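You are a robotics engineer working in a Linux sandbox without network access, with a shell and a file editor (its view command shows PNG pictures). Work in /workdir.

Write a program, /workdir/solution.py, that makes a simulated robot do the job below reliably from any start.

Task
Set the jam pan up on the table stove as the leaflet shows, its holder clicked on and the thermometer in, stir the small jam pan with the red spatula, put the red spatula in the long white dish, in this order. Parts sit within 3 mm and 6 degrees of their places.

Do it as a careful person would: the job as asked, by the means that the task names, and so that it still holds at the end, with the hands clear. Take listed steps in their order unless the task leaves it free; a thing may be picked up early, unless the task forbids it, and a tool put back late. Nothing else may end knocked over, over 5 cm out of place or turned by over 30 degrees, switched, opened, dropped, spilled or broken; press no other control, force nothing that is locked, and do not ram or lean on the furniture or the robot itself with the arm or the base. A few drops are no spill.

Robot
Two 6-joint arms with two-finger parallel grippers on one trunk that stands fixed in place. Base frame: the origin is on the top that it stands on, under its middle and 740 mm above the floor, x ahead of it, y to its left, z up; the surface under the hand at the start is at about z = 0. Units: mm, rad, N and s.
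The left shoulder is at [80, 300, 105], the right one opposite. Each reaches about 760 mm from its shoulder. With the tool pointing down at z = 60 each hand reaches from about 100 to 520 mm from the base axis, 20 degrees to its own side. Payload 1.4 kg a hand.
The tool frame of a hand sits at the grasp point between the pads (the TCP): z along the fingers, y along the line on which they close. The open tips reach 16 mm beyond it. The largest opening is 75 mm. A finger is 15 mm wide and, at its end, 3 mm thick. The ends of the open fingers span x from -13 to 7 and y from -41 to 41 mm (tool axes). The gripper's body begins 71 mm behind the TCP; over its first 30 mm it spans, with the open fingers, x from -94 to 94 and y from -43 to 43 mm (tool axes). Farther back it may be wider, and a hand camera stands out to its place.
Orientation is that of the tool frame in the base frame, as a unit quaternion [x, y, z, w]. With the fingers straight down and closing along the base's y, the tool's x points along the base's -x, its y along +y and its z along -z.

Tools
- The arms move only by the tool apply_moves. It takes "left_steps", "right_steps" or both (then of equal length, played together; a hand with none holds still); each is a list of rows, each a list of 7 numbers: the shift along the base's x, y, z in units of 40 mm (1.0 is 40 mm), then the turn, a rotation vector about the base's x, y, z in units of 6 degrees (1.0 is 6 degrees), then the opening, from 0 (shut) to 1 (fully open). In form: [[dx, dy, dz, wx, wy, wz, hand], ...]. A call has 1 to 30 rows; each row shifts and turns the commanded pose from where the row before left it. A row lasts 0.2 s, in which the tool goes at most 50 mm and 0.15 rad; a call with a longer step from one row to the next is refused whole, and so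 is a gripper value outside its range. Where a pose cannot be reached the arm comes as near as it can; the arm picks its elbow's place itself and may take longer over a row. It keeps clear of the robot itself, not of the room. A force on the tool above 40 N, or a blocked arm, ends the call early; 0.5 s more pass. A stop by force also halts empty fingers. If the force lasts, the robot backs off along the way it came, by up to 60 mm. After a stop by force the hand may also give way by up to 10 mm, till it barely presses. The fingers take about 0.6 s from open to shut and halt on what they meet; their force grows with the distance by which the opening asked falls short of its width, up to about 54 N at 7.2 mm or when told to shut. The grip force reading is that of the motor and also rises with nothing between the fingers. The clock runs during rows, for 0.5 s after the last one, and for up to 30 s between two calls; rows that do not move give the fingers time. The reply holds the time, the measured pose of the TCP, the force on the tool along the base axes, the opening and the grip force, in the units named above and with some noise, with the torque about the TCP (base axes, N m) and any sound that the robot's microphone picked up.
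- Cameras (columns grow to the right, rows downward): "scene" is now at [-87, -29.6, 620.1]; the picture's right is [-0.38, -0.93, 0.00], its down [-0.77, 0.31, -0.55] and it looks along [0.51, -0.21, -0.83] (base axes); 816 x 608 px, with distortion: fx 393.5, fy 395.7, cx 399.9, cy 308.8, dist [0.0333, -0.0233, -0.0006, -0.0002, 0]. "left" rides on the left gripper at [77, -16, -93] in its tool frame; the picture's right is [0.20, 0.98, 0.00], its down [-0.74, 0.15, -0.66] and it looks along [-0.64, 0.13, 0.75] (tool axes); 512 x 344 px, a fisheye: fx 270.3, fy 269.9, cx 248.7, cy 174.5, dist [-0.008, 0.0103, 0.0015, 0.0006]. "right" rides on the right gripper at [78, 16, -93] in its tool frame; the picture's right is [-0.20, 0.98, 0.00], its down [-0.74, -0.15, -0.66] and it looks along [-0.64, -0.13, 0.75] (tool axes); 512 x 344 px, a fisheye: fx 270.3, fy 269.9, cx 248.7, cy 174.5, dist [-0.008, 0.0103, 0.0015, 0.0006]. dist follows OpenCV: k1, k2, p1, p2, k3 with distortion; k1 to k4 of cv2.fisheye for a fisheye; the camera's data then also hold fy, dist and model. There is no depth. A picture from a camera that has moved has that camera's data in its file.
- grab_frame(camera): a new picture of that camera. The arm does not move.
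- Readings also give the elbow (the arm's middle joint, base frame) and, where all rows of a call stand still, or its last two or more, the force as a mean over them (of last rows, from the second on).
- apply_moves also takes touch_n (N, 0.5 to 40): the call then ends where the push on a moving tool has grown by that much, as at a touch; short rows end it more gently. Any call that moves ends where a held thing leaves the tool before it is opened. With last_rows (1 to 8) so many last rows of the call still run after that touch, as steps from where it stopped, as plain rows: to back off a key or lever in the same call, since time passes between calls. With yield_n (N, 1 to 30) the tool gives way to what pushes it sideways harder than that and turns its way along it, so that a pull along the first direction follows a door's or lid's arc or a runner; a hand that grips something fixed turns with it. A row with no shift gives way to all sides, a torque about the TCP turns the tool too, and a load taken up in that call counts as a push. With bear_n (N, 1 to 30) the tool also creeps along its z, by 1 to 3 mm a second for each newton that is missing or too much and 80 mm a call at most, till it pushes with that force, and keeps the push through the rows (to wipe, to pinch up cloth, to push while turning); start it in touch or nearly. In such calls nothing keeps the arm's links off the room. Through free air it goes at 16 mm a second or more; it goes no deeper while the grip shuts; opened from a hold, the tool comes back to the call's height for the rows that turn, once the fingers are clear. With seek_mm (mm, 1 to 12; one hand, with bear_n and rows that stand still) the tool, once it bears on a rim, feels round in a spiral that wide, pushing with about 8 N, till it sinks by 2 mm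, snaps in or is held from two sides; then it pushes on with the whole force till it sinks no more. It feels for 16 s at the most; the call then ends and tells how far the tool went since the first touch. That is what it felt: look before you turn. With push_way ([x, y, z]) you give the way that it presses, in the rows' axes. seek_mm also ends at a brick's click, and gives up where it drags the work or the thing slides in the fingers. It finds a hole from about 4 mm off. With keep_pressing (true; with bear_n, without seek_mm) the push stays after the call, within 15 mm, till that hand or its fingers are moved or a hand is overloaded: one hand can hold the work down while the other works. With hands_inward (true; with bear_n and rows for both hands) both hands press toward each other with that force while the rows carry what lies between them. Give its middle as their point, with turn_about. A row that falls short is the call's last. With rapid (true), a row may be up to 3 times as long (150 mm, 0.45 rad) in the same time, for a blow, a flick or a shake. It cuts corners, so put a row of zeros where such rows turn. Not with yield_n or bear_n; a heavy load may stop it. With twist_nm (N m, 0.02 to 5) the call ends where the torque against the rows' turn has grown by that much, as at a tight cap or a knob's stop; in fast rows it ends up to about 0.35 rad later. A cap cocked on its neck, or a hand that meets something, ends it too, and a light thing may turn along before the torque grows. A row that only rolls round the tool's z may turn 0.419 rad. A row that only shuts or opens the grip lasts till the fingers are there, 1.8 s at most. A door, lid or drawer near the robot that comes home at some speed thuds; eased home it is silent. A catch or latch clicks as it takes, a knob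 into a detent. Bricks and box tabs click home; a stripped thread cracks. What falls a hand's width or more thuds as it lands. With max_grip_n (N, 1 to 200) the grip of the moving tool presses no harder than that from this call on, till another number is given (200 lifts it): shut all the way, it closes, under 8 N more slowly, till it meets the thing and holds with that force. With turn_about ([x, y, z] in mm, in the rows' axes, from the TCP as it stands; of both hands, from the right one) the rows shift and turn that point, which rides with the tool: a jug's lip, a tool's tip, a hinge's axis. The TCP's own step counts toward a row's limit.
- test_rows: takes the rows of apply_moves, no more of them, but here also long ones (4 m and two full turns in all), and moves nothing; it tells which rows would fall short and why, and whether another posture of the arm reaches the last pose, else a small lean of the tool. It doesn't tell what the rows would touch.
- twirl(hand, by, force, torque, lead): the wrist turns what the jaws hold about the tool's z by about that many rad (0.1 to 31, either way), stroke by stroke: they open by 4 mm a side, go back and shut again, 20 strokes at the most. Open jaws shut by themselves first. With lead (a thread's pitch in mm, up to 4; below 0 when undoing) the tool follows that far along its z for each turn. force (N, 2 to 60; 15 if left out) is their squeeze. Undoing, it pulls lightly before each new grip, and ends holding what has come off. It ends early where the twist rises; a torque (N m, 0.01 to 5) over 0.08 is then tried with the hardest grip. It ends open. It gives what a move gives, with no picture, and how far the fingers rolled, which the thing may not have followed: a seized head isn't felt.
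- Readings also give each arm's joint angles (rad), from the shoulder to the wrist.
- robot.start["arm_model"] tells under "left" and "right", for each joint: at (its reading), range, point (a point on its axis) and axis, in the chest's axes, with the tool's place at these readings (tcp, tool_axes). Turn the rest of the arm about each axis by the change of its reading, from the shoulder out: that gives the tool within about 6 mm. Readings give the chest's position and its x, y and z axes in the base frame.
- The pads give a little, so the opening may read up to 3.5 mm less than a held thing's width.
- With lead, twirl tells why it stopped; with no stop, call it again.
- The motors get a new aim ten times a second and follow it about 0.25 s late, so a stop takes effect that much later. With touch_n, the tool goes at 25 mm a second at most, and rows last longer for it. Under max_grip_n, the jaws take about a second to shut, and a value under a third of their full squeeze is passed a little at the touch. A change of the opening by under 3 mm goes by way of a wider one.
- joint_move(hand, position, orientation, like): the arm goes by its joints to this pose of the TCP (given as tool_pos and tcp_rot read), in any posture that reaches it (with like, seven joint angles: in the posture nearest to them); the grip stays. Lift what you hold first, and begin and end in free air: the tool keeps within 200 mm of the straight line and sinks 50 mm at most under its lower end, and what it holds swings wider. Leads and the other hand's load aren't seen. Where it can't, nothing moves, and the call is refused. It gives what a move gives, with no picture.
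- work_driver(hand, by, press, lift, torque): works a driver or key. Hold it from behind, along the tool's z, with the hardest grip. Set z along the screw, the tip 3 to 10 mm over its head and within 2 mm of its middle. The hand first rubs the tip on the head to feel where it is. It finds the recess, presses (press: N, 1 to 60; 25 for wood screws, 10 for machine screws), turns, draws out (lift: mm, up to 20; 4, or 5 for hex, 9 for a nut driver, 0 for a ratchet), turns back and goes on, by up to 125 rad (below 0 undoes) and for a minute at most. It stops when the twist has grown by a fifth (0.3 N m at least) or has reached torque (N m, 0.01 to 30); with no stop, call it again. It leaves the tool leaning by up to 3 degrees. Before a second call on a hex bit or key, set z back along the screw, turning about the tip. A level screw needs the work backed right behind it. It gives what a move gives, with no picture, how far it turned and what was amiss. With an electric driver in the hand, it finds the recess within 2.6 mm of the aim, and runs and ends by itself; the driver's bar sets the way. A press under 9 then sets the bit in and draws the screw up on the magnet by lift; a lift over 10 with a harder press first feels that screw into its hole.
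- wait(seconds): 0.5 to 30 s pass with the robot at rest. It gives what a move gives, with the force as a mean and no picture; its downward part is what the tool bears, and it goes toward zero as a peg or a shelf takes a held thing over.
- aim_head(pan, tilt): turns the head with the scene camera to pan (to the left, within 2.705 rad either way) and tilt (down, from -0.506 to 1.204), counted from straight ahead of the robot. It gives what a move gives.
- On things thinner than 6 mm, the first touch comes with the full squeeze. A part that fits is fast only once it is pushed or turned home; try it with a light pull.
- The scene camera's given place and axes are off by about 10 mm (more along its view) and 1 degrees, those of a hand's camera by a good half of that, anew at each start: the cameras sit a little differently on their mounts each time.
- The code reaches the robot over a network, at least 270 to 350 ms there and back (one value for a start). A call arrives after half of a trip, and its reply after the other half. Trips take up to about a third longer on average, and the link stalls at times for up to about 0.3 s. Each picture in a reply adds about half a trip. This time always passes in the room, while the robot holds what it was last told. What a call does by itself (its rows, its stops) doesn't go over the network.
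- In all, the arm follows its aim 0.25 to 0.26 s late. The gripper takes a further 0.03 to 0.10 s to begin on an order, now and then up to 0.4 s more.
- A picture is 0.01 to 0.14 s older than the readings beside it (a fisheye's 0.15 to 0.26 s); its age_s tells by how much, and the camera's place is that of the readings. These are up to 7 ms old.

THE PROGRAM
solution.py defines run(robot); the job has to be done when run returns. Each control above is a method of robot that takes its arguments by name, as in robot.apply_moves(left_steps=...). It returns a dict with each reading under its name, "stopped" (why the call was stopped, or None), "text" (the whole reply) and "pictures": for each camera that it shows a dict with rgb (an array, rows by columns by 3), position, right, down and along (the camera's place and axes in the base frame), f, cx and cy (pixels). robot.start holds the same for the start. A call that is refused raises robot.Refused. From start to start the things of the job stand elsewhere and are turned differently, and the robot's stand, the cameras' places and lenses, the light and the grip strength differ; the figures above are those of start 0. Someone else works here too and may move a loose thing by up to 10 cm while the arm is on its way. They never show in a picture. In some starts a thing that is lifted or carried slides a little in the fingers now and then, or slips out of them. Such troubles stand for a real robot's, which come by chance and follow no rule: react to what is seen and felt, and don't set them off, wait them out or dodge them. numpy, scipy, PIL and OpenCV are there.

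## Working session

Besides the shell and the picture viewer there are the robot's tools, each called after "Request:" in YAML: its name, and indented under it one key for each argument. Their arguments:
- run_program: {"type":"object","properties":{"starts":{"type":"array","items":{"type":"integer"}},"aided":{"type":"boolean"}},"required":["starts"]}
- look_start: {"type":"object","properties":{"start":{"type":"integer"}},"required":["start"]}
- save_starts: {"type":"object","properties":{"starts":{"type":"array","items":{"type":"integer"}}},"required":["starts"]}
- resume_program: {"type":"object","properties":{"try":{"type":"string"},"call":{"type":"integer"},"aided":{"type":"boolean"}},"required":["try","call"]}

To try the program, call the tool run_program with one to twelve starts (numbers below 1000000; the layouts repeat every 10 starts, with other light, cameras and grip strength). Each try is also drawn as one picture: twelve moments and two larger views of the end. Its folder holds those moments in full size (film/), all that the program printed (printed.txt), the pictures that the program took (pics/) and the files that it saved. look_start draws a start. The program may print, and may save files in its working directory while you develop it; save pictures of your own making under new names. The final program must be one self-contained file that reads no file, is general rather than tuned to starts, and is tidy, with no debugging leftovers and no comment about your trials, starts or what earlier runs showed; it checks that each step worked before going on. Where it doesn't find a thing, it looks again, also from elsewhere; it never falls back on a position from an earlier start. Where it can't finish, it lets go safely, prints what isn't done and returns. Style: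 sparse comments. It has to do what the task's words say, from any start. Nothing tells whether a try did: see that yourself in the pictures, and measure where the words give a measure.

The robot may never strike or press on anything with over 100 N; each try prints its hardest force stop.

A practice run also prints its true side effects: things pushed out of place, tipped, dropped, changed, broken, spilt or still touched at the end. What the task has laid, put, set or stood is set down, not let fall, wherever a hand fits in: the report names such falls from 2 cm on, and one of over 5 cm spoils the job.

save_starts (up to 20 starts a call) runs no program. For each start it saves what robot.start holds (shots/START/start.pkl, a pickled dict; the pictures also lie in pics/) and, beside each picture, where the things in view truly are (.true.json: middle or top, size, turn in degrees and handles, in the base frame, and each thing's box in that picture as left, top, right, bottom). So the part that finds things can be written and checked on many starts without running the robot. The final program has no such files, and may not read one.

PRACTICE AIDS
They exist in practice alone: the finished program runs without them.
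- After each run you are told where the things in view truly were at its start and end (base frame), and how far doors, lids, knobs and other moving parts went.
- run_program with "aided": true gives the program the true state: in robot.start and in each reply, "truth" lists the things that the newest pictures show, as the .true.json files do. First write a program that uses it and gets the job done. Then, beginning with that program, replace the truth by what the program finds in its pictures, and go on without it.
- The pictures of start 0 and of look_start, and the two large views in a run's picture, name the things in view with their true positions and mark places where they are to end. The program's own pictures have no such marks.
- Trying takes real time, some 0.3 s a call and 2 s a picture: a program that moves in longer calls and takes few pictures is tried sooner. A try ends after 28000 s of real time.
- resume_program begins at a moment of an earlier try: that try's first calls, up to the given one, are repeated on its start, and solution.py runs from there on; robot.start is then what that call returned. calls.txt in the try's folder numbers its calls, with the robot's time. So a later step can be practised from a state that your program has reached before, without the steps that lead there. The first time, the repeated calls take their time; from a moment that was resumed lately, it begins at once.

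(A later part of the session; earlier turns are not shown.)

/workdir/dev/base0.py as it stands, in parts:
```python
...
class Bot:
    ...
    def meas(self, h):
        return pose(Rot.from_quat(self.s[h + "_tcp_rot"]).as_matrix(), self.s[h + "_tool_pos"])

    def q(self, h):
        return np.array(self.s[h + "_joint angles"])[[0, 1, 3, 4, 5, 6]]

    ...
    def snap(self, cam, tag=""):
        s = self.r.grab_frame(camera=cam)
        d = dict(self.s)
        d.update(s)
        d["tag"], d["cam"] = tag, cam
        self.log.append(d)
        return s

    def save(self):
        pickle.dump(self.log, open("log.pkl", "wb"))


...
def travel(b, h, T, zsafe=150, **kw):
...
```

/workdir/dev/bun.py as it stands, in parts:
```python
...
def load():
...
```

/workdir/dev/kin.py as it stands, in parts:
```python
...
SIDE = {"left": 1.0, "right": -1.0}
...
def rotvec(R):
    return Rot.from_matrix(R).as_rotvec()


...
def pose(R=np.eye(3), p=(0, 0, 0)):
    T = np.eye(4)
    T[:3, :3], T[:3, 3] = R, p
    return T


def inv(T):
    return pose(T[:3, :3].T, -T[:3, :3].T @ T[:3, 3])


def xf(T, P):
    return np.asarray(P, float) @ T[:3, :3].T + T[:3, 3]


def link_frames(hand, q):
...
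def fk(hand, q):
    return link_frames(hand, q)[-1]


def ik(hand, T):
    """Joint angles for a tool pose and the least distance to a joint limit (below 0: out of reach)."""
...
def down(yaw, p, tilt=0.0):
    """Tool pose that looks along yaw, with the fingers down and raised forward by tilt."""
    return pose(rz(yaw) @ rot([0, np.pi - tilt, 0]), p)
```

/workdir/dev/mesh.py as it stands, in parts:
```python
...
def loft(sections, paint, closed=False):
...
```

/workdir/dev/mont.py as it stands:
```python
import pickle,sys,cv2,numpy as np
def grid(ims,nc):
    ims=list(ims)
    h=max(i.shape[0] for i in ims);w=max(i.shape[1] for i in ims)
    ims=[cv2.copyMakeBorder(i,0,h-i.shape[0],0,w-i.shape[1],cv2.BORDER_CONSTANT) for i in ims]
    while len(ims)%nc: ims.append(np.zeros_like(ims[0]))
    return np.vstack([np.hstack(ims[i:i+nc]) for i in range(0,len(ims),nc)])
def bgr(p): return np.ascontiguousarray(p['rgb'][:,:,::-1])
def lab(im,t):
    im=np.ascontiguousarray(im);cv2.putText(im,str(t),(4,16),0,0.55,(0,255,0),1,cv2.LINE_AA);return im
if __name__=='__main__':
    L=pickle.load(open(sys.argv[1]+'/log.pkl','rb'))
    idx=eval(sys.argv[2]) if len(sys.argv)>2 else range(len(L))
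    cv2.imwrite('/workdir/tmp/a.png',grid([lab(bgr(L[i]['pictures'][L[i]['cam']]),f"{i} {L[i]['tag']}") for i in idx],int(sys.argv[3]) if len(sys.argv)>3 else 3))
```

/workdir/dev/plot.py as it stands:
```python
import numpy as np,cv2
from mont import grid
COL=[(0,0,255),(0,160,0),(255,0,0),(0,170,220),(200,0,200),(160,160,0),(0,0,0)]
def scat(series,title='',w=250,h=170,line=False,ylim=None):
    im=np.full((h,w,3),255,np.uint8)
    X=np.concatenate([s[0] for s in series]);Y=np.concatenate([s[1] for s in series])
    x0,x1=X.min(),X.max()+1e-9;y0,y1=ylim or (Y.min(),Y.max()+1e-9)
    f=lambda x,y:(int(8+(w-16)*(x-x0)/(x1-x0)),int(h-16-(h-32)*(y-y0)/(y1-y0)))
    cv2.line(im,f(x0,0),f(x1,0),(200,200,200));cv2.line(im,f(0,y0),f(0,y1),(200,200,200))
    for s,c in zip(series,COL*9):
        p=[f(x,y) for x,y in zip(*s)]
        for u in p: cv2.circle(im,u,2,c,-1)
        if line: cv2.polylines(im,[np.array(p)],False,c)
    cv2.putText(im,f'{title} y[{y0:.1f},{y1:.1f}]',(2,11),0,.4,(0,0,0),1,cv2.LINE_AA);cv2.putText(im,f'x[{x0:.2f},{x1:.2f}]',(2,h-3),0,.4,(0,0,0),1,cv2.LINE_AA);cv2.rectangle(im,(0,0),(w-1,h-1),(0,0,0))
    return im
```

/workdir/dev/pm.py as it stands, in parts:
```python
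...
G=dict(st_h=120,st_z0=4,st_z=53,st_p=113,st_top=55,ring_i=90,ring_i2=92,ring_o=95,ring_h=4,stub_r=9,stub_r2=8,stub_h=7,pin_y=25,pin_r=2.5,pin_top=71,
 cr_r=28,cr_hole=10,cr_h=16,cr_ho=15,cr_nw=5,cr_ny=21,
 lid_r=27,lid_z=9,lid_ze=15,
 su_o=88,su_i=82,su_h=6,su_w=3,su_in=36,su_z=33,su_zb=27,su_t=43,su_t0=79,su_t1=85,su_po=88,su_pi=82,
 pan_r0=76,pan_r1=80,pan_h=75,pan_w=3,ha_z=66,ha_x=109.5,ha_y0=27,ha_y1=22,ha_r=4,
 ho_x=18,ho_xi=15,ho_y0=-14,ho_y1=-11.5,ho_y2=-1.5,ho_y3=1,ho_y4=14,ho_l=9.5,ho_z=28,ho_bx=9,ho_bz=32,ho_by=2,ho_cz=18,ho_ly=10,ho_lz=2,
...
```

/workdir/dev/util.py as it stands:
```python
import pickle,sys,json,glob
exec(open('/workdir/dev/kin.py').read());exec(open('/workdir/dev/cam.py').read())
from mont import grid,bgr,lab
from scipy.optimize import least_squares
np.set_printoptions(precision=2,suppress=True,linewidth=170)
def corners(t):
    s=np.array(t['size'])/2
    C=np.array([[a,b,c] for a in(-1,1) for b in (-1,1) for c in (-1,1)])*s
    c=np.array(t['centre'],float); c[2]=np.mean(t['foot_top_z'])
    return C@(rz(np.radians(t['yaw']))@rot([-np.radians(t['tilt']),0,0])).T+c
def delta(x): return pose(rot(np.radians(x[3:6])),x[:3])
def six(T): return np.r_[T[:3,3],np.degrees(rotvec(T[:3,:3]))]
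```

View /workdir/tmp/a.png

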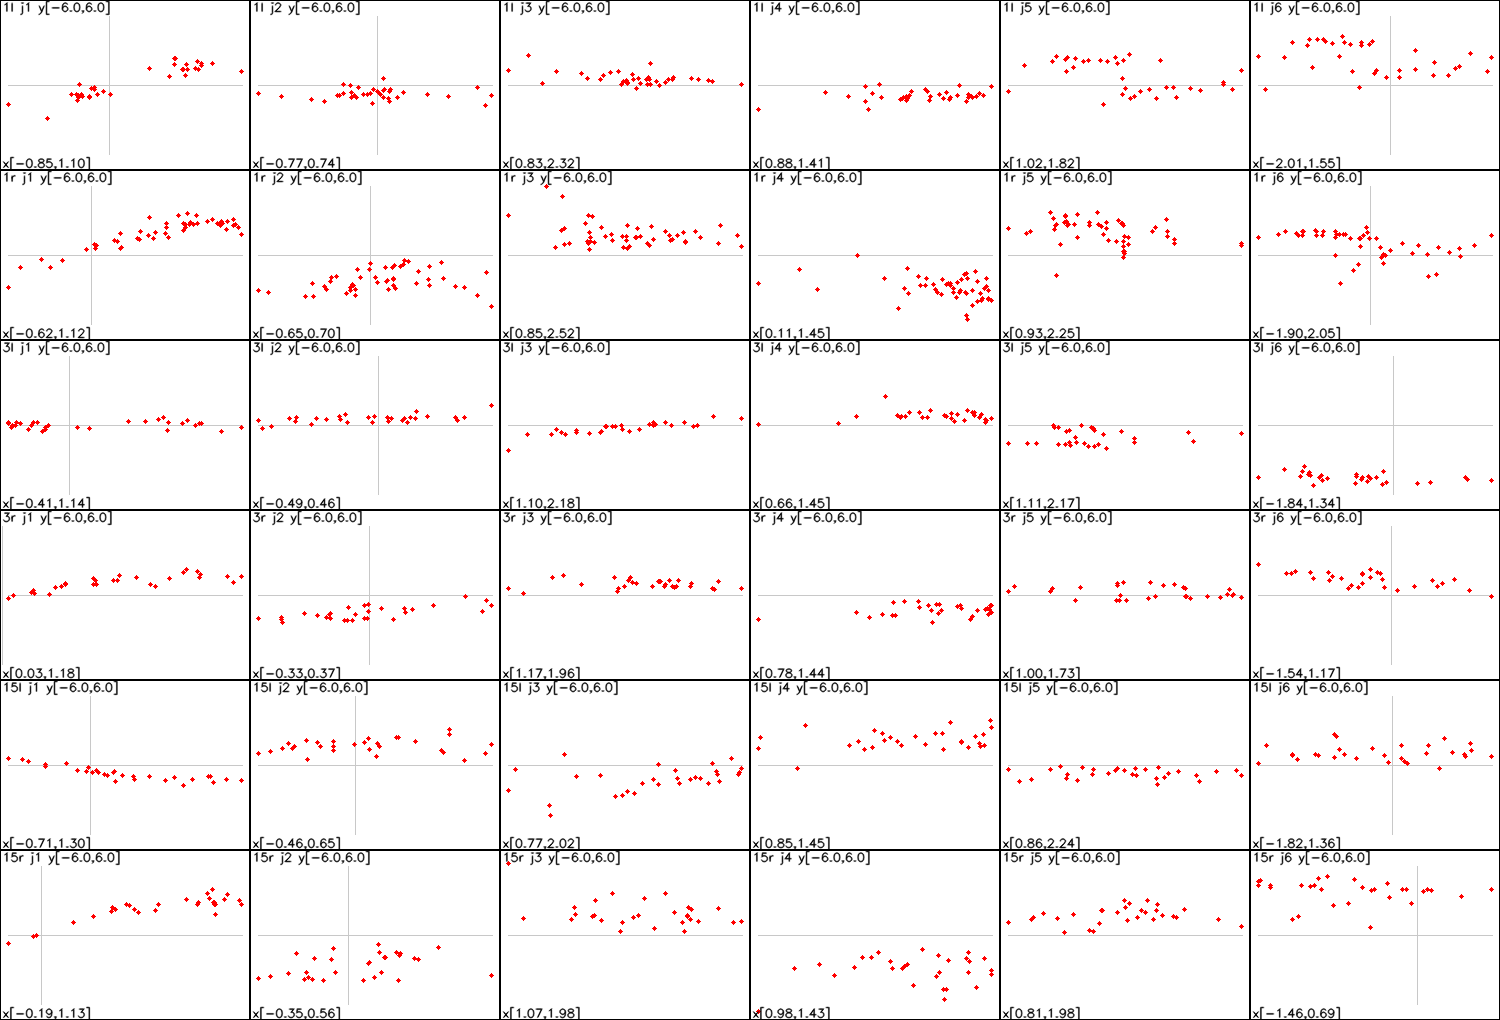

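```bash
cd /workdir/dev && export OMP_NUM_THREADS=1 && cat > t.py <<'EOF'
from util import *
from plot import *
D=pickle.load(open('err.pkl','rb'));out=[]
AX=lambda h:[[0,0,-SIDE[h]],[0,1,0],[0,1,0],[0,1,0],[0,0,SIDE[h]],[-SIDE[h],0,0]]
def grav(h,q):
    F=link_frames(h,q)
    ms=[(1,1.3,[0,0,132]),(2,1.0,[120,0,55]),(3,.45,[60,0,5]),(4,.4,[35,0,0]),(5,.65,[85,0,-15])]
    return np.array([sum(np.cross(xf(F[i],c)-F[j][:3,3],[0,0,-9.81*m])@(F[j][:3,:3]@AX(h)[j]) for i,m,c in ms if i>=j)/1000 for j in range(6)])
for st in (1,3,15):
  for h in SIDE:
    d=[x for x in D if x[0]==st and x[1]==h and x[2][0][2]!='2']
    Q=np.array([ik(h,x[3])[0] for x in d]);TG=np.array([grav(h,q) for q in Q])
    def model(p,q,tg): return delta(p[6:12])@fk(h,q+np.radians(p[:6]+p[18:24]*tg))@delta(p[12:18])
    def res(p): return np.array([six(inv(model(p,q,tg))@x[4]) for q,x,tg in zip(Q,d,TG)])
    for name,sd in [('basexyz',[9]*6+[30]*3+[.001]*3+[1,1,1,.3,.3,.3]+[.0001]*6),('+grav',[9]*6+[30]*3+[.001]*3+[1,1,1,.3,.3,.3]+[1]*6),('+rot',[9]*6+[30]*3+[2,2,.001]+[1,1,1,.3,.3,.3]+[1]*6)]:
        r=least_squares(lambda p:np.r_[(res(p)/[1,1,1,.25,.25,.25]).ravel(),p/sd],np.zeros(24),loss='soft_l1',x_scale=sd)
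        print(st,h,name,'res',1.48*np.median(np.abs(res(r.x)),0))
        if name=='+grav': p=r.x;print('   ',p[:6],p[6:9],p[12:18],p[18:])
    E=np.array([np.degrees(ik(h,inv(delta(p[6:12]))@x[4]@inv(delta(p[12:18])))[0]-q)-p[:6] for q,x in zip(Q,d)])
    dq=np.r_[np.zeros((1,6)),np.diff(Q,axis=0)]
    for j in range(6):
        X=TG[:,j] if j else Q[:,0]
        out.append(scat([(X[k],E[k,j]) for k in (dq[:,j]>0,dq[:,j]<=0)],f'{st}{h[0]} j{j+1}',ylim=(-2,2)))
cv2.imwrite('/workdir/tmp/a.png',grid(out,6))
EOF
python3 t.py
```

```text
1 left basexyz res [0.56 0.74 0.8  0.79 0.77 0.31]
1 left +grav res [0.78 0.74 0.72 0.62 0.75 0.33]
    [ 0.   -0.33 -1.97 -1.14  0.56  2.12] [-5.63  0.53  3.53] [-0.64 -0.    4.27  0.11  0.27 -0.  ] [-0.    0.02  0.36  0.34  2.62  0.11]
1 left +rot res [0.51 0.51 0.74 0.19 0.22 0.38]
1 right basexyz res [1.02 1.05 1.69 0.56 0.5  0.23]
1 right +grav res [0.83 0.86 1.23 0.41 0.45 0.25]
    [ 0.19 -1.07 -4.05 -2.73  1.49 -0.69] [-12.7    3.04  -0.01] [-1.2   0.33  0.15  0.01  0.14 -0.02] [-0.    0.1   0.78 -0.09  0.99  0.16]
1 right +rot res [0.56 0.82 0.98 0.14 0.2  0.15]
3 left basexyz res [1.11 0.75 0.75 0.37 0.49 0.26]
3 left +grav res [0.96 0.99 0.69 0.32 0.47 0.26]
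    [-0.3  -0.81  1.34  0.19 -1.17 -4.89] [ 3.69 -1.73  0.43] [-1.28  0.3  -0.86  0.23 -0.12 -0.02] [ 0.    0.05 -0.03  0.35 -0.38  0.1 ]
3 left +rot res [0.7  0.83 0.56 0.14 0.13 0.26]
3 right basexyz res [0.9  1.03 0.84 0.35 0.52 0.26]
3 right +grav res [0.63 0.83 0.93 0.27 0.27 0.25]
    [-0.16 -1.07 -2.54 -1.2  -0.32  0.15] [-8.82  0.82 -1.34] [-1.14  0.43 -0.35  0.07  0.09 -0.03] [-0.    0.16  0.4   0.24  0.92  0.  ]
3 right +rot res [0.42 0.8  0.35 0.12 0.11 0.26]
15 left basexyz res [1.26 0.78 1.04 0.58 0.41 0.34]
15 left +grav res [1.05 0.72 0.97 0.54 0.27 0.33]
    [-0.04 -0.78 -2.41  2.7  -0.44  1.78] [10.63  1.68 -3.3 ] [-1.31 -0.39 -0.64  0.21 -0.05  0.02] [-0.    0.09  0.49  0.28 -0.08  0.04]
15 left +rot res [0.77 0.87 0.71 0.2  0.13 0.31]
15 right basexyz res [1.06 0.94 0.81 0.26 0.45 0.19]
15 right +grav res [0.75 0.65 0.62 0.32 0.31 0.22]
    [-0.02 -0.69 -1.27 -3.54  0.82  1.36] [-17.18   1.27   3.58] [-0.56  0.44  0.37  0.2  -0.14 -0.03] [0.   0.13 0.23 0.94 0.26 0.25]
15 right +rot res [0.5  0.75 0.79 0.12 0.16 0.27]
```

View /workdir/tmp/a.png

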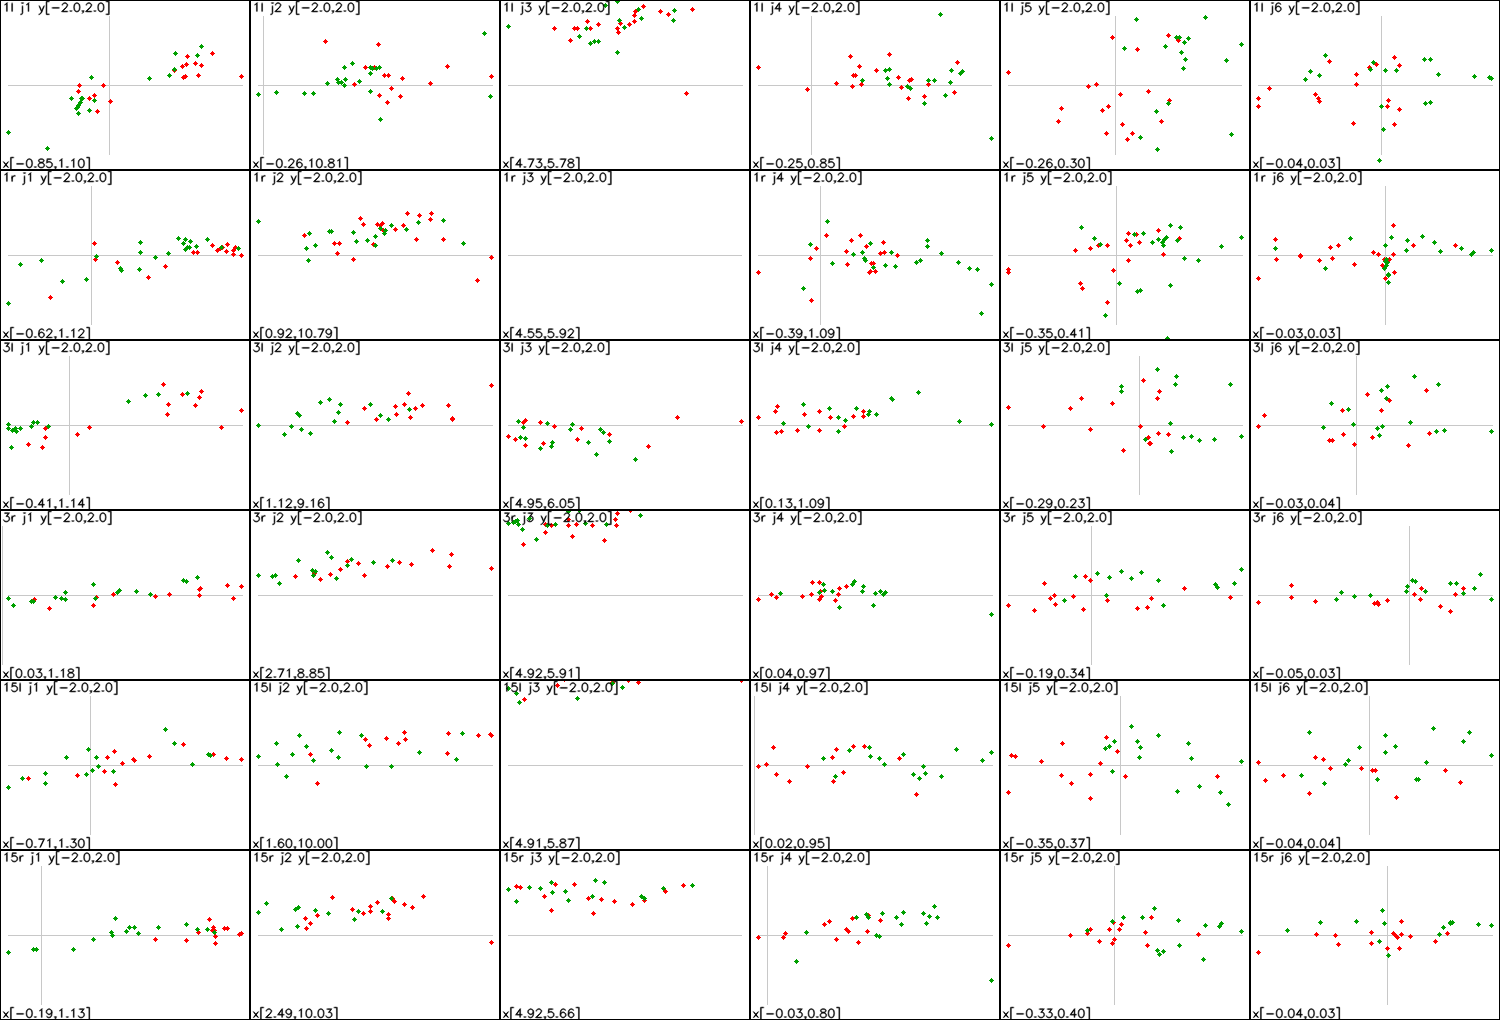

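```bash
cd /workdir/dev && export OMP_NUM_THREADS=1 && cat > err2.py <<'EOF'
from util import *
import re
D=pickle.load(open('err.pkl','rb'));out=[]
AX=lambda h:[[0,0,-SIDE[h]],[0,1,0],[0,1,0],[0,1,0],[0,0,SIDE[h]],[-SIDE[h],0,0]]
def grav(h,q):
    F=link_frames(h,q)
    ms=[(1,1.3,[0,0,132]),(2,1.0,[120,0,55]),(3,.45,[60,0,5]),(4,.4,[35,0,0]),(5,.65,[85,0,-15])]
    return np.array([sum(np.cross(xf(F[i],c)-F[j][:3,3],[0,0,-9.81*m])@(F[j][:3,:3]@AX(h)[j]) for i,m,c in ms if i>=j)/1000 for j in range(6)])
tot={}
for st in (1,3,15):
  lines=[l for l in open(f'/workdir/runs/005_start{st}/printed.txt') if ' dq ' in l]
  LL=pickle.load(open(f'/workdir/runs/005_start{st}/log.pkl','rb'))
  DQ={float(l.split()[2]):np.array(re.search(r'dq \[(.*?)\]',l).group(1).split(),float) for l in lines}
  for h in SIDE:
    d=[x for x in D if x[0]==st and x[1]==h and x[2][0][2]=='5']
    Q=np.array([ik(h,x[3])[0] for x in d]);TG=np.array([grav(h,q) for q in Q])-[0,5,5.3,.5,0,0]
    lag=np.array([DQ[LL[x[2][1]]['time']] for x in d])
    if st==1: print('creep between reading and picture, deg',np.degrees(Q-np.array([x[9] for x in d])).std(0), 'lag',lag.mean(0),lag.std(0))
    S=np.tanh(2*(lag-np.median(lag,0)*[0,0,1,0,0,0])/lag.std(0))
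    def model(p,q,tg,s): return delta(p[6:12])@fk(h,q+np.radians(p[:6]+p[18:24]*tg+p[24:30]*s+p[30:36]*(q-Q.mean(0))))@delta(p[12:18])
    def res(p): return np.array([six(inv(model(p,q,tg,s))@x[4]) for q,x,tg,s in zip(Q,d,TG,S)])
    b=[9]*6+[30]*3+[3,3,.001];z=[.0001]*6;t=[1,1,1,.2,.2,.2];g=[.001,.3,.001,1,1,.001]
    for name,sd in [('base',b+z*4),('tool',b+t+z*3),('grav',b+t+g+z*2),('back',b+t+g+[.3]*6+z),('gain',b+t+g+[.3]*6+[.5]*6)]:
        r=least_squares(lambda p:np.r_[(res(p)/[.6,.6,.6,.15,.15,.15]).ravel(),p/sd],np.zeros(36),loss='soft_l1',x_scale=sd,max_nfev=12)
        tot.setdefault(name,[]).append(res(r.x));p=r.x
        if name=='back': print(st,h,'q',p[:6].round(1),'base',p[6:11].round(1),'tool',p[12:18].round(1),'g',p[[19,21,22]],'back',p[24:30])
        if name=='gain': print('      gain',p[30:])
for k,v in tot.items(): print(k,1.48*np.median(np.abs(np.concatenate(v)),0),np.concatenate(v).std(0))
EOF
python3 err2.py
```

```text
creep between reading and picture, deg [0.07 0.09 0.1  0.12 0.17 0.27] lag [-0.14 -0.57  1.   -0.5  -0.07 -0.22] [0.52 0.81 1.12 0.85 0.94 1.  ]
1 left q [ 0.   1.9  0.3 -1.2  0.5  2.1] base [-0.7  0.1  1.7 -0.2 -2.1] tool [-0.8 -0.   1.4  0.1 -0.1 -0. ] g [0.04 0.26 1.1 ] back [0.18 0.04 0.03 0.07 0.13 0.19]
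      gain [-0.18 -0.07  0.21  0.22 -0.18 -0.04]
creep between reading and picture, deg [0.08 0.09 0.12 0.18 0.17 0.39] lag [-0.05  0.19 -0.36  0.46  0.21 -0.1 ] [0.36 1.01 1.03 0.84 0.94 1.01]
1 right q [ 0.1  0.8  0.3 -2.8  0.8 -0.6] base [-7.8  2.1 -1.   0.  -1.7] tool [-1.3  0.2 -0.9  0.  -0.2 -0. ] g [0.04 0.36 0.78] back [ 0.17 -0.02 -0.03  0.02  0.15  0.15]
      gain [ 0.05 -0.    0.11 -0.13 -0.15 -0.05]
3 left q [-0.2  0.7  0.9  0.6 -1.2 -4.8] base [ 6.3 -1.2 -0.8 -0.  -1.3] tool [-0.9  0.4 -0.   0.  -0.1 -0. ] g [0.04 0.19 0.52] back [0.24 0.04 0.02 0.1  0.13 0.21]
      gain [-0.16  0.06  0.22  0.1  -0.04 -0.04]
3 right q [-0.3  0.7  0.1 -1.7 -0.8  0.1] base [-6.7 -0.4 -0.2 -0.  -1.1] tool [-1.1  0.1 -0.7  0.1 -0.1 -0. ] g [0.04 0.17 0.66] back [0.18 0.04 0.02 0.05 0.11 0.13]
      gain [ 0.05 -0.12  0.05  0.11 -0.01  0.04]
15 left q [-0.1  0.6  0.7  2.5 -0.7  1.7] base [13.4  2.1 -1.3 -0.1 -1.1] tool [-0.8 -0.3  0.3  0.1 -0.4  0. ] g [0.05 0.46 0.71] back [0.2  0.07 0.02 0.02 0.18 0.16]
      gain [-0.2  -0.01 -0.02  0.04 -0.03 -0.  ]
15 right q [-0.1  0.5 -0.6 -2.9  0.2  1.5] base [-14.1  -0.9  -1.8  -0.3  -0.9] tool [-0. -0. -0.  0. -0.  0.] g [0.03 0.09 0.04] back [ 0.04 -0.01  0.01  0.03  0.01  0.03]
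      gain [ 0.    0.01 -0.   -0.01 -0.01 -0.05]
base [0.86 0.86 0.71 0.22 0.17 0.25] [0.99 0.95 0.78 0.24 0.21 0.27]
tool [0.65 0.73 0.74 0.2  0.17 0.26] [0.82 0.74 0.78 0.23 0.21 0.27]
grav [0.56 0.76 0.6  0.15 0.15 0.27] [0.74 0.74 0.72 0.18 0.18 0.27]
back [0.42 0.58 0.58 0.12 0.14 0.13] [0.63 0.57 0.69 0.15 0.16 0.16]
gain [0.43 0.59 0.59 0.12 0.13 0.11] [0.61 0.56 0.69 0.15 0.16 0.14]
```

```bash
cd /workdir/dev
cat > e4.py <<'EOF'

def rep(b, h, tag):
    M = b.meas(h); T = b.cmd[h]
    print(tag, b.s['time'], 'err', (M[:3, 3] - T[:3, 3]).round(1), 'dq', np.degrees(b.q(h) - ik(h, T)[0]).round(2), 'F', b.s[h + '_force'], b.s['stopped'] or '')

def extra(b):
    print('   |', ' | '.join(l for l in b.s['text'].split('\n') if not l.startswith(('left_', 'right_', 'chest', 'head', 'time', 'right joints', 'left joints'))))

def run(robot):
    np.set_printoptions(precision=3,suppress=True,linewidth=160)
    b = Bot(robot); h = 'right'
    def w(t, tag='wait'):
        b.s = robot.wait(seconds=t); rep(b, h, tag)
    def step(d, n=1, **kw):
        b.s = robot.apply_moves(right_steps=[[*[x / 40 / n for x in d], 0, 0, 0, b.grip[h]]] * n, **kw)
        b.cmd[h] = pose(p=d) @ b.cmd[h]; rep(b, h, f'step {d} {kw}')
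    b.grip[h] = 0
    travel(b, h, down(0, [300, -230, 110]), 0)
    for t in (0.5, 0.5, 0.5, 1, 2, 4, 8): w(t)
    for d in [[2, 0, 0]] * 4 + [[0, 2, 0]] * 4 + [[0, 0, -2]] * 4: step(d)
    w(3)
    travel(b, h, down(0, [480, -265, 60]), 110)
    for t in (0.5, 0.5, 2, 8): w(t)
    step([0, 0, -50], 10, touch_n=4); extra(b)
    w(1); step([0, 0, 0]); step([0, 0, 20]); w(2)
    step([0, 0, 0], 10, bear_n=5); extra(b)
    w(1); step([0, 0, 0], 10, bear_n=15); extra(b)
    w(1); step([0, 0, 20]); w(2)
    step([0, 0, -15])
    step([0, 0, 0], 5, bear_n=8, seek_mm=4); extra(b)
    w(1); step([0, 0, 20]); w(2)
    print(robot.test_rows(right_steps=[[8, 0, 0, 0, 0, 0, 0]])['text'])
    print(' '*2500)
EOF
cat kin.py base0.py e4.py > ../solution.py
```

```text
(no output)
```

Request:
run_program:
  starts: [1]
  aided: true

```text
start 1: the program ran to its end; ended at 105 s after 43 calls; force stops 0; side effects: stove tools is still touched; picture: runs/006_start1/film.png
truly, at the start (base frame, mm): table stove middle [273.0, 44.0, 36.0], turned 166.0 degrees; brass burner crown middle [347.0, -210.0, 18.0], turned -17.0 degrees; small burner lid middle [442.0, -206.0, 20.0], turned -177.0 degrees; pan support middle [257.0, 362.0, 32.0], turned 128.0 degrees; small jam pan middle [481.0, 385.0, 48.0], turned -90.0 degrees; sugar thermometer middle [362.0, -390.0, 28.0], turned -87.0 degrees; thermometer holder middle [239.0, -215.0, 40.0], turned -87.0 degrees; red spatula middle [351.0, -305.0, 28.0], turned -87.0 degrees; stove dish top [595.0, -330.0, 4.0], turned -90.0 degrees; tool board middle [360.0, -290.0, 20.0], turned -87.0 degrees; pan board middle [390.0, 360.0, 5.0], turned -90.0 degrees; long white dish middle [595.0, -330.0, 8.0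], turned -90.0 degrees; checked tea towel middle [330.0, -528.0, 26.0], its own corners [[342.0, -460.0, 1.0], [235.0, -494.0, 1.0], [270.0, -588.0, 1.0], [355.0, -480.0, 38.0]], 21% lying open; blue t-shirt middle [354.0, 610.0, 32.0], its own corners (two of the hem, then the upper outer ends) [[350.0, 689.0, 1.0], [358.0, 617.0, 1.0], [256.0, 561.0, 1.0], [431.0, 665.0, 1.0]], the middle of its top edge [332.0, 526.0, 5.0], 20% lying open; table stove leaflet middle [670.0, 45.0, 133.0], turned -90.0 degrees; green jar cloth middle [628.0, 615.0, 15.0], its own corners [[594.0, 658.0, 3.0], [609.0, 524.0, 35.0], [683.0, 519.0, 10.0], [699.0, 663.0, 1.0]], 39% lying open
truly, at the end (base frame, mm): table stove middle [273.0, 44.0, 36.0], turned 166.0 degrees; brass burner crown middle [347.0, -210.0, 18.0], turned -17.0 degrees; small burner lid middle [442.0, -206.0, 20.0], turned -177.0 degrees; pan support middle [257.0, 362.0, 32.0], turned 128.0 degrees; small jam pan middle [481.0, 385.0, 48.0], turned -90.0 degrees; sugar thermometer middle [362.0, -390.0, 28.0], turned -87.0 degrees; thermometer holder middle [238.0, -215.0, 39.0], turned -87.0 degrees; red spatula middle [351.0, -305.0, 28.0], turned -87.0 degrees; tool board middle [360.0, -290.0, 20.0], turned -87.0 degrees; pan board middle [390.0, 360.0, 5.0], turned -90.0 degrees; long white dish middle [595.0, -330.0, 8.0], turned -90.0 degrees; checked tea towel middle [330.0, -528.0, 26.0], its own corners [[342.0, -460.0, 1.0], [235.0, -494.0, 1.0], [270.0, -588.0, 1.0], [355.0, -480.0, 38.0]], 21% lying open; blue t-shirt middle [354.0, 610.0, 32.0], its own corners (two of the hem, then the upper outer ends) [[350.0, 689.0, 1.0], [358.0, 617.0, 1.0], [256.0, 561.0, 1.0], [431.0, 665.0, 1.0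]], the middle of its top edge [332.0, 526.0, 5.0], 20% lying open; table stove leaflet middle [670.0, 45.0, 133.0], turned -90.0 degrees; green jar cloth middle [628.0, 615.0, 15.0], its own corners [[594.0, 658.0, 3.0], [609.0, 524.0, 35.0], [683.0, 519.0, 10.0], [699.0, 663.0, 1.0]], 39% lying open
```

```bash
cd /workdir; grep -v '^ *$' runs/006_start1/printed.txt
```

```text
right t 2.1 cmd [ 300. -230.  110.] err [ 0.3  0.  -1.4] [0.6 1.1 0.3] dq [-0.4  1.  -0.5  0.5 -0.8 -0.7] F [4.3, 1.0, 2.2] op 0.0 
wait 3.4 err [ 0.8  0.1 -1.5] dq [-0.44  0.96 -0.5   0.42 -0.79 -0.55] F [3.8, 0.3, 1.1] 
wait 4.7 err [ 0.7  0.2 -1.6] dq [-0.44  0.96 -0.5   0.3  -0.79 -0.55] F [3.4, -0.7, 1.2] 
wait 6.0 err [ 0.6  0.2 -1.6] dq [-0.32  0.96 -0.5   0.3  -0.79 -0.55] F [4.9, 1.1, 0.5] 
wait 7.8 err [ 0.5  0.2 -1.7] dq [-0.32  0.85 -0.38  0.3  -0.79 -0.55] F [3.1, -0.6, 1.0] 
wait 10.6 err [ 0.3  0.2 -1.7] dq [-0.32  0.85 -0.38  0.3  -0.79 -0.55] F [4.1, -0.1, 0.6] 
wait 15.4 err [ 0.   0.2 -1.8] dq [-0.32  0.85 -0.27  0.3  -0.79 -0.55] F [4.0, 0.7, 1.4] 
wait 24.2 err [-0.5  0.5 -1.9] dq [-0.27  0.79 -0.21  0.3  -0.68 -0.55] F [3.1, 0.5, 1.5] 
step [2, 0, 0] {} 25.3 err [-2.5  0.5 -1.9] dq [-0.17  0.37  0.25  0.27 -0.68 -0.35] F [2.1, 1.1, -0.5] 
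step [2, 0, 0] {} 26.3 err [-4.4  0.5 -1.8] dq [-0.08 -0.05  0.65  0.23 -0.68 -0.25] F [0.0, -0.8, -1.0] 
step [2, 0, 0] {} 27.3 err [-6.3  0.4 -1.7] dq [-0.05 -0.42  1.11  0.3  -0.68 -0.16] F [-2.5, -0.8, -1.4] 
step [2, 0, 0] {} 28.3 err [-6.5  0.1 -0.8] dq [-0.07 -0.84  1.18  0.25 -0.68 -0.07] F [-3.9, 0.0, -2.1] 
step [0, 2, 0] {} 29.3 err [-5.9 -0.9  0.2] dq [-0.27 -0.94  1.07  0.24 -0.68 -0.44] F [-4.1, -1.4, -2.3] 
step [0, 2, 0] {} 30.4 err [-6.2 -1.7  0.3] dq [-0.41 -0.93  1.18  0.23 -0.68 -0.53] F [-3.1, -1.4, -1.2] 
step [0, 2, 0] {} 31.4 err [-6.5 -1.7  0. ] dq [-0.38 -1.04  1.3   0.22 -0.68 -0.49] F [-3.7, -1.7, -1.5] 
step [0, 2, 0] {} 32.4 err [-5.7 -2.1  0.1] dq [-0.57 -0.98  1.14  0.2  -0.68 -0.57] F [-4.8, -2.0, -2.2] 
step [0, 0, -2] {} 33.4 err [-5.4 -1.6  1.8] dq [-0.46 -1.01  0.72  0.54 -0.68 -0.46] F [-2.4, -0.9, -1.9] 
step [0, 0, -2] {} 34.4 err [-3.6 -0.9  3.5] dq [-0.46 -1.04  0.3   0.53 -0.68 -0.46] F [-2.1, -0.8, 0.4] 
step [0, 0, -2] {} 35.5 err [-1.9 -0.6  4.9] dq [-0.35 -0.96 -0.11  0.58 -0.68 -0.46] F [-1.6, -1.1, 0.8] 
step [0, 0, -2] {} 36.5 err [-0.4  0.   6.1] dq [-0.35 -0.78 -0.52  0.63 -0.68 -0.46] F [-1.1, -0.5, 1.7] 
wait 40.3 err [-0.3  0.1  5.8] dq [-0.35 -0.78 -0.52  0.52 -0.68 -0.46] F [-0.8, -1.2, 1.0] 
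right t 43.2 cmd [ 480. -265.   60.] err [-6.7  3.4  2.7] [ 0.3  0.7 -0.3] dq [ 0.3 -1.3  1.7  0.2 -0.4  0.6] F [-6.7, 0.5, -1.2] op 0.0 
wait 44.5 err [-4.9  3.1  4.3] dq [ 0.27 -1.26  1.3   0.16 -0.39  0.5 ] F [-6.2, 0.5, -2.2] 
wait 45.8 err [-4.8  3.   4.3] dq [ 0.27 -1.15  1.19  0.16 -0.39  0.5 ] F [-7.0, -0.2, -1.6] 
wait 48.6 err [-4.5  2.9  4.4] dq [ 0.27 -1.15  1.19  0.16 -0.39  0.5 ] F [-6.3, -0.2, -1.2] 
wait 57.4 err [-3.9  2.7  4.2] dq [ 0.21 -1.15  0.96  0.16 -0.39  0.38] F [-5.1, -1.0, -2.2] 
step [0, 0, -50] {'touch_n': 4} 60.6 err [ 1.6  3.4 16.1] dq [ 0.27 -1.49 -1.26  1.46 -0.5   0.38] F [0.2, 0.0, 1.1] stopped in row 10 (right hand): the force on the tool changed by as much as was asked; the commanded pose now lies on the row's line, as far along as the tool got
   | stopped in row 10 (right hand): the force on the tool changed by as much as was asked; the commanded pose now lies on the row's line, as far along as the tool got
wait 62.5 err [ 1.6  3.5 16.2] dq [ 0.27 -1.49 -1.26  1.46 -0.5   0.38] F [0.3, 0.1, -0.1] 
step [0, 0, 0] {} 63.5 err [ 1.6  3.5 16.2] dq [ 0.27 -1.49 -1.26  1.46 -0.5   0.38] F [0.2, 0.4, 0.8] 
step [0, 0, 20] {} 64.5 err [0.9 4.  6.8] dq [ 0.27 -0.83 -0.3   0.24 -0.5   0.38] F [-0.4, -0.3, -2.1] 
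wait 67.3 err [-1.7  3.6  8.3] dq [ 0.27 -0.83 -0.47  1.1  -0.5   0.38] F [-1.9, -0.7, -1.8] 
step [0, 0, 0] {'bear_n': 5} 70.1 err [ 2.   4.2 -4.3] dq [ 0.27 -1.01  2.63 -3.09 -0.5   0.38] F [5.5, 0.9, 6.6] 
   | 
wait 71.9 err [ 2.   4.2 -4.3] dq [ 0.27 -1.12  2.74 -3.09 -0.5   0.38] F [6.0, 0.4, 6.6] 
step [0, 0, 0] {'bear_n': 15} 74.8 err [ 1.8  3.9 -5.2] dq [ 0.27 -2.21  4.8  -4.98 -0.5   0.38] F [3.9, 0.1, 13.6] 
   | 
wait 76.6 err [ 1.8  4.1 -5.2] dq [ 0.27 -2.21  4.8  -4.98 -0.5   0.38] F [3.5, 0.7, 14.7] 
step [0, 0, 20] {} 77.6 err [  2.    4.4 -24.7] dq [ 0.27 -2.1   8.86 -9.26 -0.5   0.38] F [-5.6, -0.7, 4.3] 
wait 80.4 err [  2.    4.4 -24.6] dq [ 0.27 -2.04  8.86 -9.26 -0.5   0.38] F [-4.5, -0.4, 2.7] 
step [0, 0, -15] {} 81.4 err [ 2.   3.8 -9.8] dq [ 0.27 -2.14  5.7  -5.94 -0.5   0.38] F [0.4, 0.5, 10.0] 
step [0, 0, 0] {'bear_n': 8, 'seek_mm': 4} 98.5 err [  1.9   6.  -10. ] dq [ 0.67 -2.25  5.81 -6.06  0.13  0.9 ] F [-2.1, -0.1, 11.2] 
   | the right tool went since the first touch: [0.0, 0.2, 0.0]
wait 100.2 err [  1.9   6.1 -10. ] dq [ 0.67 -2.25  5.81 -6.06  0.13  0.79] F [-2.0, -1.6, 11.6] 
step [0, 0, 20] {} 101.5 err [  2.1   5.8 -29.6] dq [ 0.67 -1.75  9.4  -9.81  0.13  0.79] F [-6.7, -2.0, 2.3] 
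wait 104.3 err [  2.1   5.8 -29.5] dq [ 0.67 -1.69  9.4  -9.81  0.13  0.79] F [-5.6, -1.5, 3.2] 
right hand would fall short: row 1 (row 1: joint 4 at its end (1 is at the shoulder); short by 270.0 mm and 0.0 rad; no clear posture reaches the last pose from here)
```

```bash
cd /workdir/dev
cat > t.py <<'EOF'
from util import *
import re
AX=lambda h:[[0,0,-SIDE[h]],[0,1,0],[0,1,0],[0,1,0],[0,0,SIDE[h]],[-SIDE[h],0,0]]
for st in (1,3,15):
  lines=[l for l in open(f'/workdir/runs/005_start{st}/printed.txt') if ' dq ' in l]
  LL=pickle.load(open(f'/workdir/runs/005_start{st}/log.pkl','rb'))
  DQ={float(l.split()[2]):np.array(re.search(r'dq \[(.*?)\]',l).group(1).split(),float) for l in lines}
  for h in SIDE:
    A=[];Bb=[];E=[]
    for l in LL:
        if l['cam']!=h or l['tag']!='cal': continue
        q=np.array(l[h+'_joint angles'])[[0,1,3,4,5,6]];F=link_frames(h,q)
        tau=[(F[j][:3,:3]@AX(h)[j])@(np.cross(F[6][:3,3]-F[j][:3,3],l[h+'_force'])/1000+l[h+'_torque']) for j in range(6)]
        A.append(DQ[l['time']]);Bb.append(tau)
    A=np.array(A);Bb=np.array(Bb)
    K=np.array([np.polyfit(np.radians(A[:,j]),Bb[:,j],1) for j in range(6)])
    hi=np.array([np.median(a[a>0]) for a in A.T]);lo=np.array([np.median(a[a<0]) for a in A.T])
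    print(st,h,'K',K[:,0].round(0),'off',K[:,1].round(1),'d',(hi-lo)/2,'c',(hi+lo)/2)
for a,r,z,y,t in [(0.7,200,240,1.0,.3),(0,180,240,0,.3),(-.35,200,230,-.9,.35),(0.2,330,220,0.2,.45)]:
    print(ik('right',down(y,[60+r*np.cos(a),-300+r*np.sin(a),z],t)))
EOF
python3 t.py
cat > e5.py <<'EOF'

def both(b, goals):
    rows = {}
    n = int(np.ceil(max(np.linalg.norm(ik(h, goals[h])[0] - ik(h, b.cmd[h])[0]) for h in SIDE) / 0.1))
    for h in SIDE:
        qa, qb = ik(h, b.cmd[h])[0], ik(h, goals[h])[0]
        A = b.cmd[h]; R = []
        for u in list(np.linspace(0, 1, n + 1)[1:]) + [1]:
            T = fk(h, qa + u * (qb - qa))
            R.append([float(x) for x in [*((T[:3, 3] - A[:3, 3]) / 40), *(np.degrees(rotvec(T[:3, :3] @ A[:3, :3].T)) / 6), 1]]); A = T
        rows[h + '_steps'] = R; b.cmd[h] = A
    b.s = b.r.apply_moves(**rows)

def run(robot):
    b = Bot(robot); t0 = time.time(); print('wall', t0)
    try:
        both(b, {h: pose(p=[0, 0, 20]) @ b.cmd[h] for h in SIDE})
        for a, r, z, y, t in [(0,180,240,0,.3),(0.7,200,240,1.0,.3),(0.2,330,220,0.2,.45),(-.35,200,230,-.9,.35)]:
            both(b, {h: down(-s * y, [60 + r * np.cos(a), s * (300 - r * np.sin(a)), z], t) for h, s in SIDE.items()})
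            print(b.s['time'], time.time() - t0, b.s['stopped'])
            for c in ('scene', 'left', 'right'):
                b.snap(c, 'survey'); b.log[-1]['cmd'] = dict(b.cmd)
            print(time.time() - t0)
    finally:
        b.save()
EOF
cat kin.py base0.py e5.py > ../solution.py
```

```text
1 left K [ 24. -26.  58.  -8.  -1.   2.] off [ 0.  -0.2 -0.8  0.1  0.  -0. ] d [0.5  0.83 0.92 0.85 0.9  0.97] c [-0.1  -0.28  0.47 -0.45  0.   -0.17]
1 right K [ 27. -27.  79. -49.  -1.   4.] off [ 0.1  0.2  0.7  0.6 -0.   0. ] d [0.25 0.95 1.   0.77 0.93 1.  ] c [-0.05  0.35 -0.3   0.37  0.18 -0.1 ]
3 left K [ 32. -28.  65. -25.  -1.   5.] off [0.1 0.1 0.8 0.6 0.  0.1] d [0.45 0.6  0.93 0.7  0.7  1.  ] c [-0.15  0.   -0.33  0.4   0.   -0.3 ]
3 right K [ 18. -25.  71. -32.   2.   2.] off [-0.   0.3  0.5  0.2  0.  -0. ] d [0.47 0.75 0.85 0.7  0.83 0.75] c [ 0.02  0.4  -0.15  0.1   0.03  0.05]
15 left K [ 23. -30.  80. -23.  -1.   2.] off [-0.1  0.1 -0.4  0.1  0.  -0. ] d [0.43 0.88 0.7  0.77 1.02 0.8 ] c [ 0.13 -0.18  0.2  -0.17  0.08  0.2 ]
15 right K [ 22. -16.  75.   7.  -6.   3.] off [-0.  -0.   0.2  0.1 -0.   0. ] d [0.4  0.75 0.88 0.75 0.75 0.72] c [ 0.1   0.15  0.07 -0.05  0.05  0.08]
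(array([ 0.69, -0.26,  1.56,  1.55,  1.48, -0.3 ]), np.float64(-0.01657429736516791))
(array([ 0.  , -0.33,  1.61,  1.56,  1.57,  0.  ]), np.float64(-0.02717326073527948))
(array([-0.31, -0.3 ,  1.64,  1.51,  1.76,  0.57]), np.float64(0.02469955978974747))
(array([0.2 , 0.03, 1.43, 1.23, 1.57, 0.  ]), np.float64(0.3047376128474828))
```

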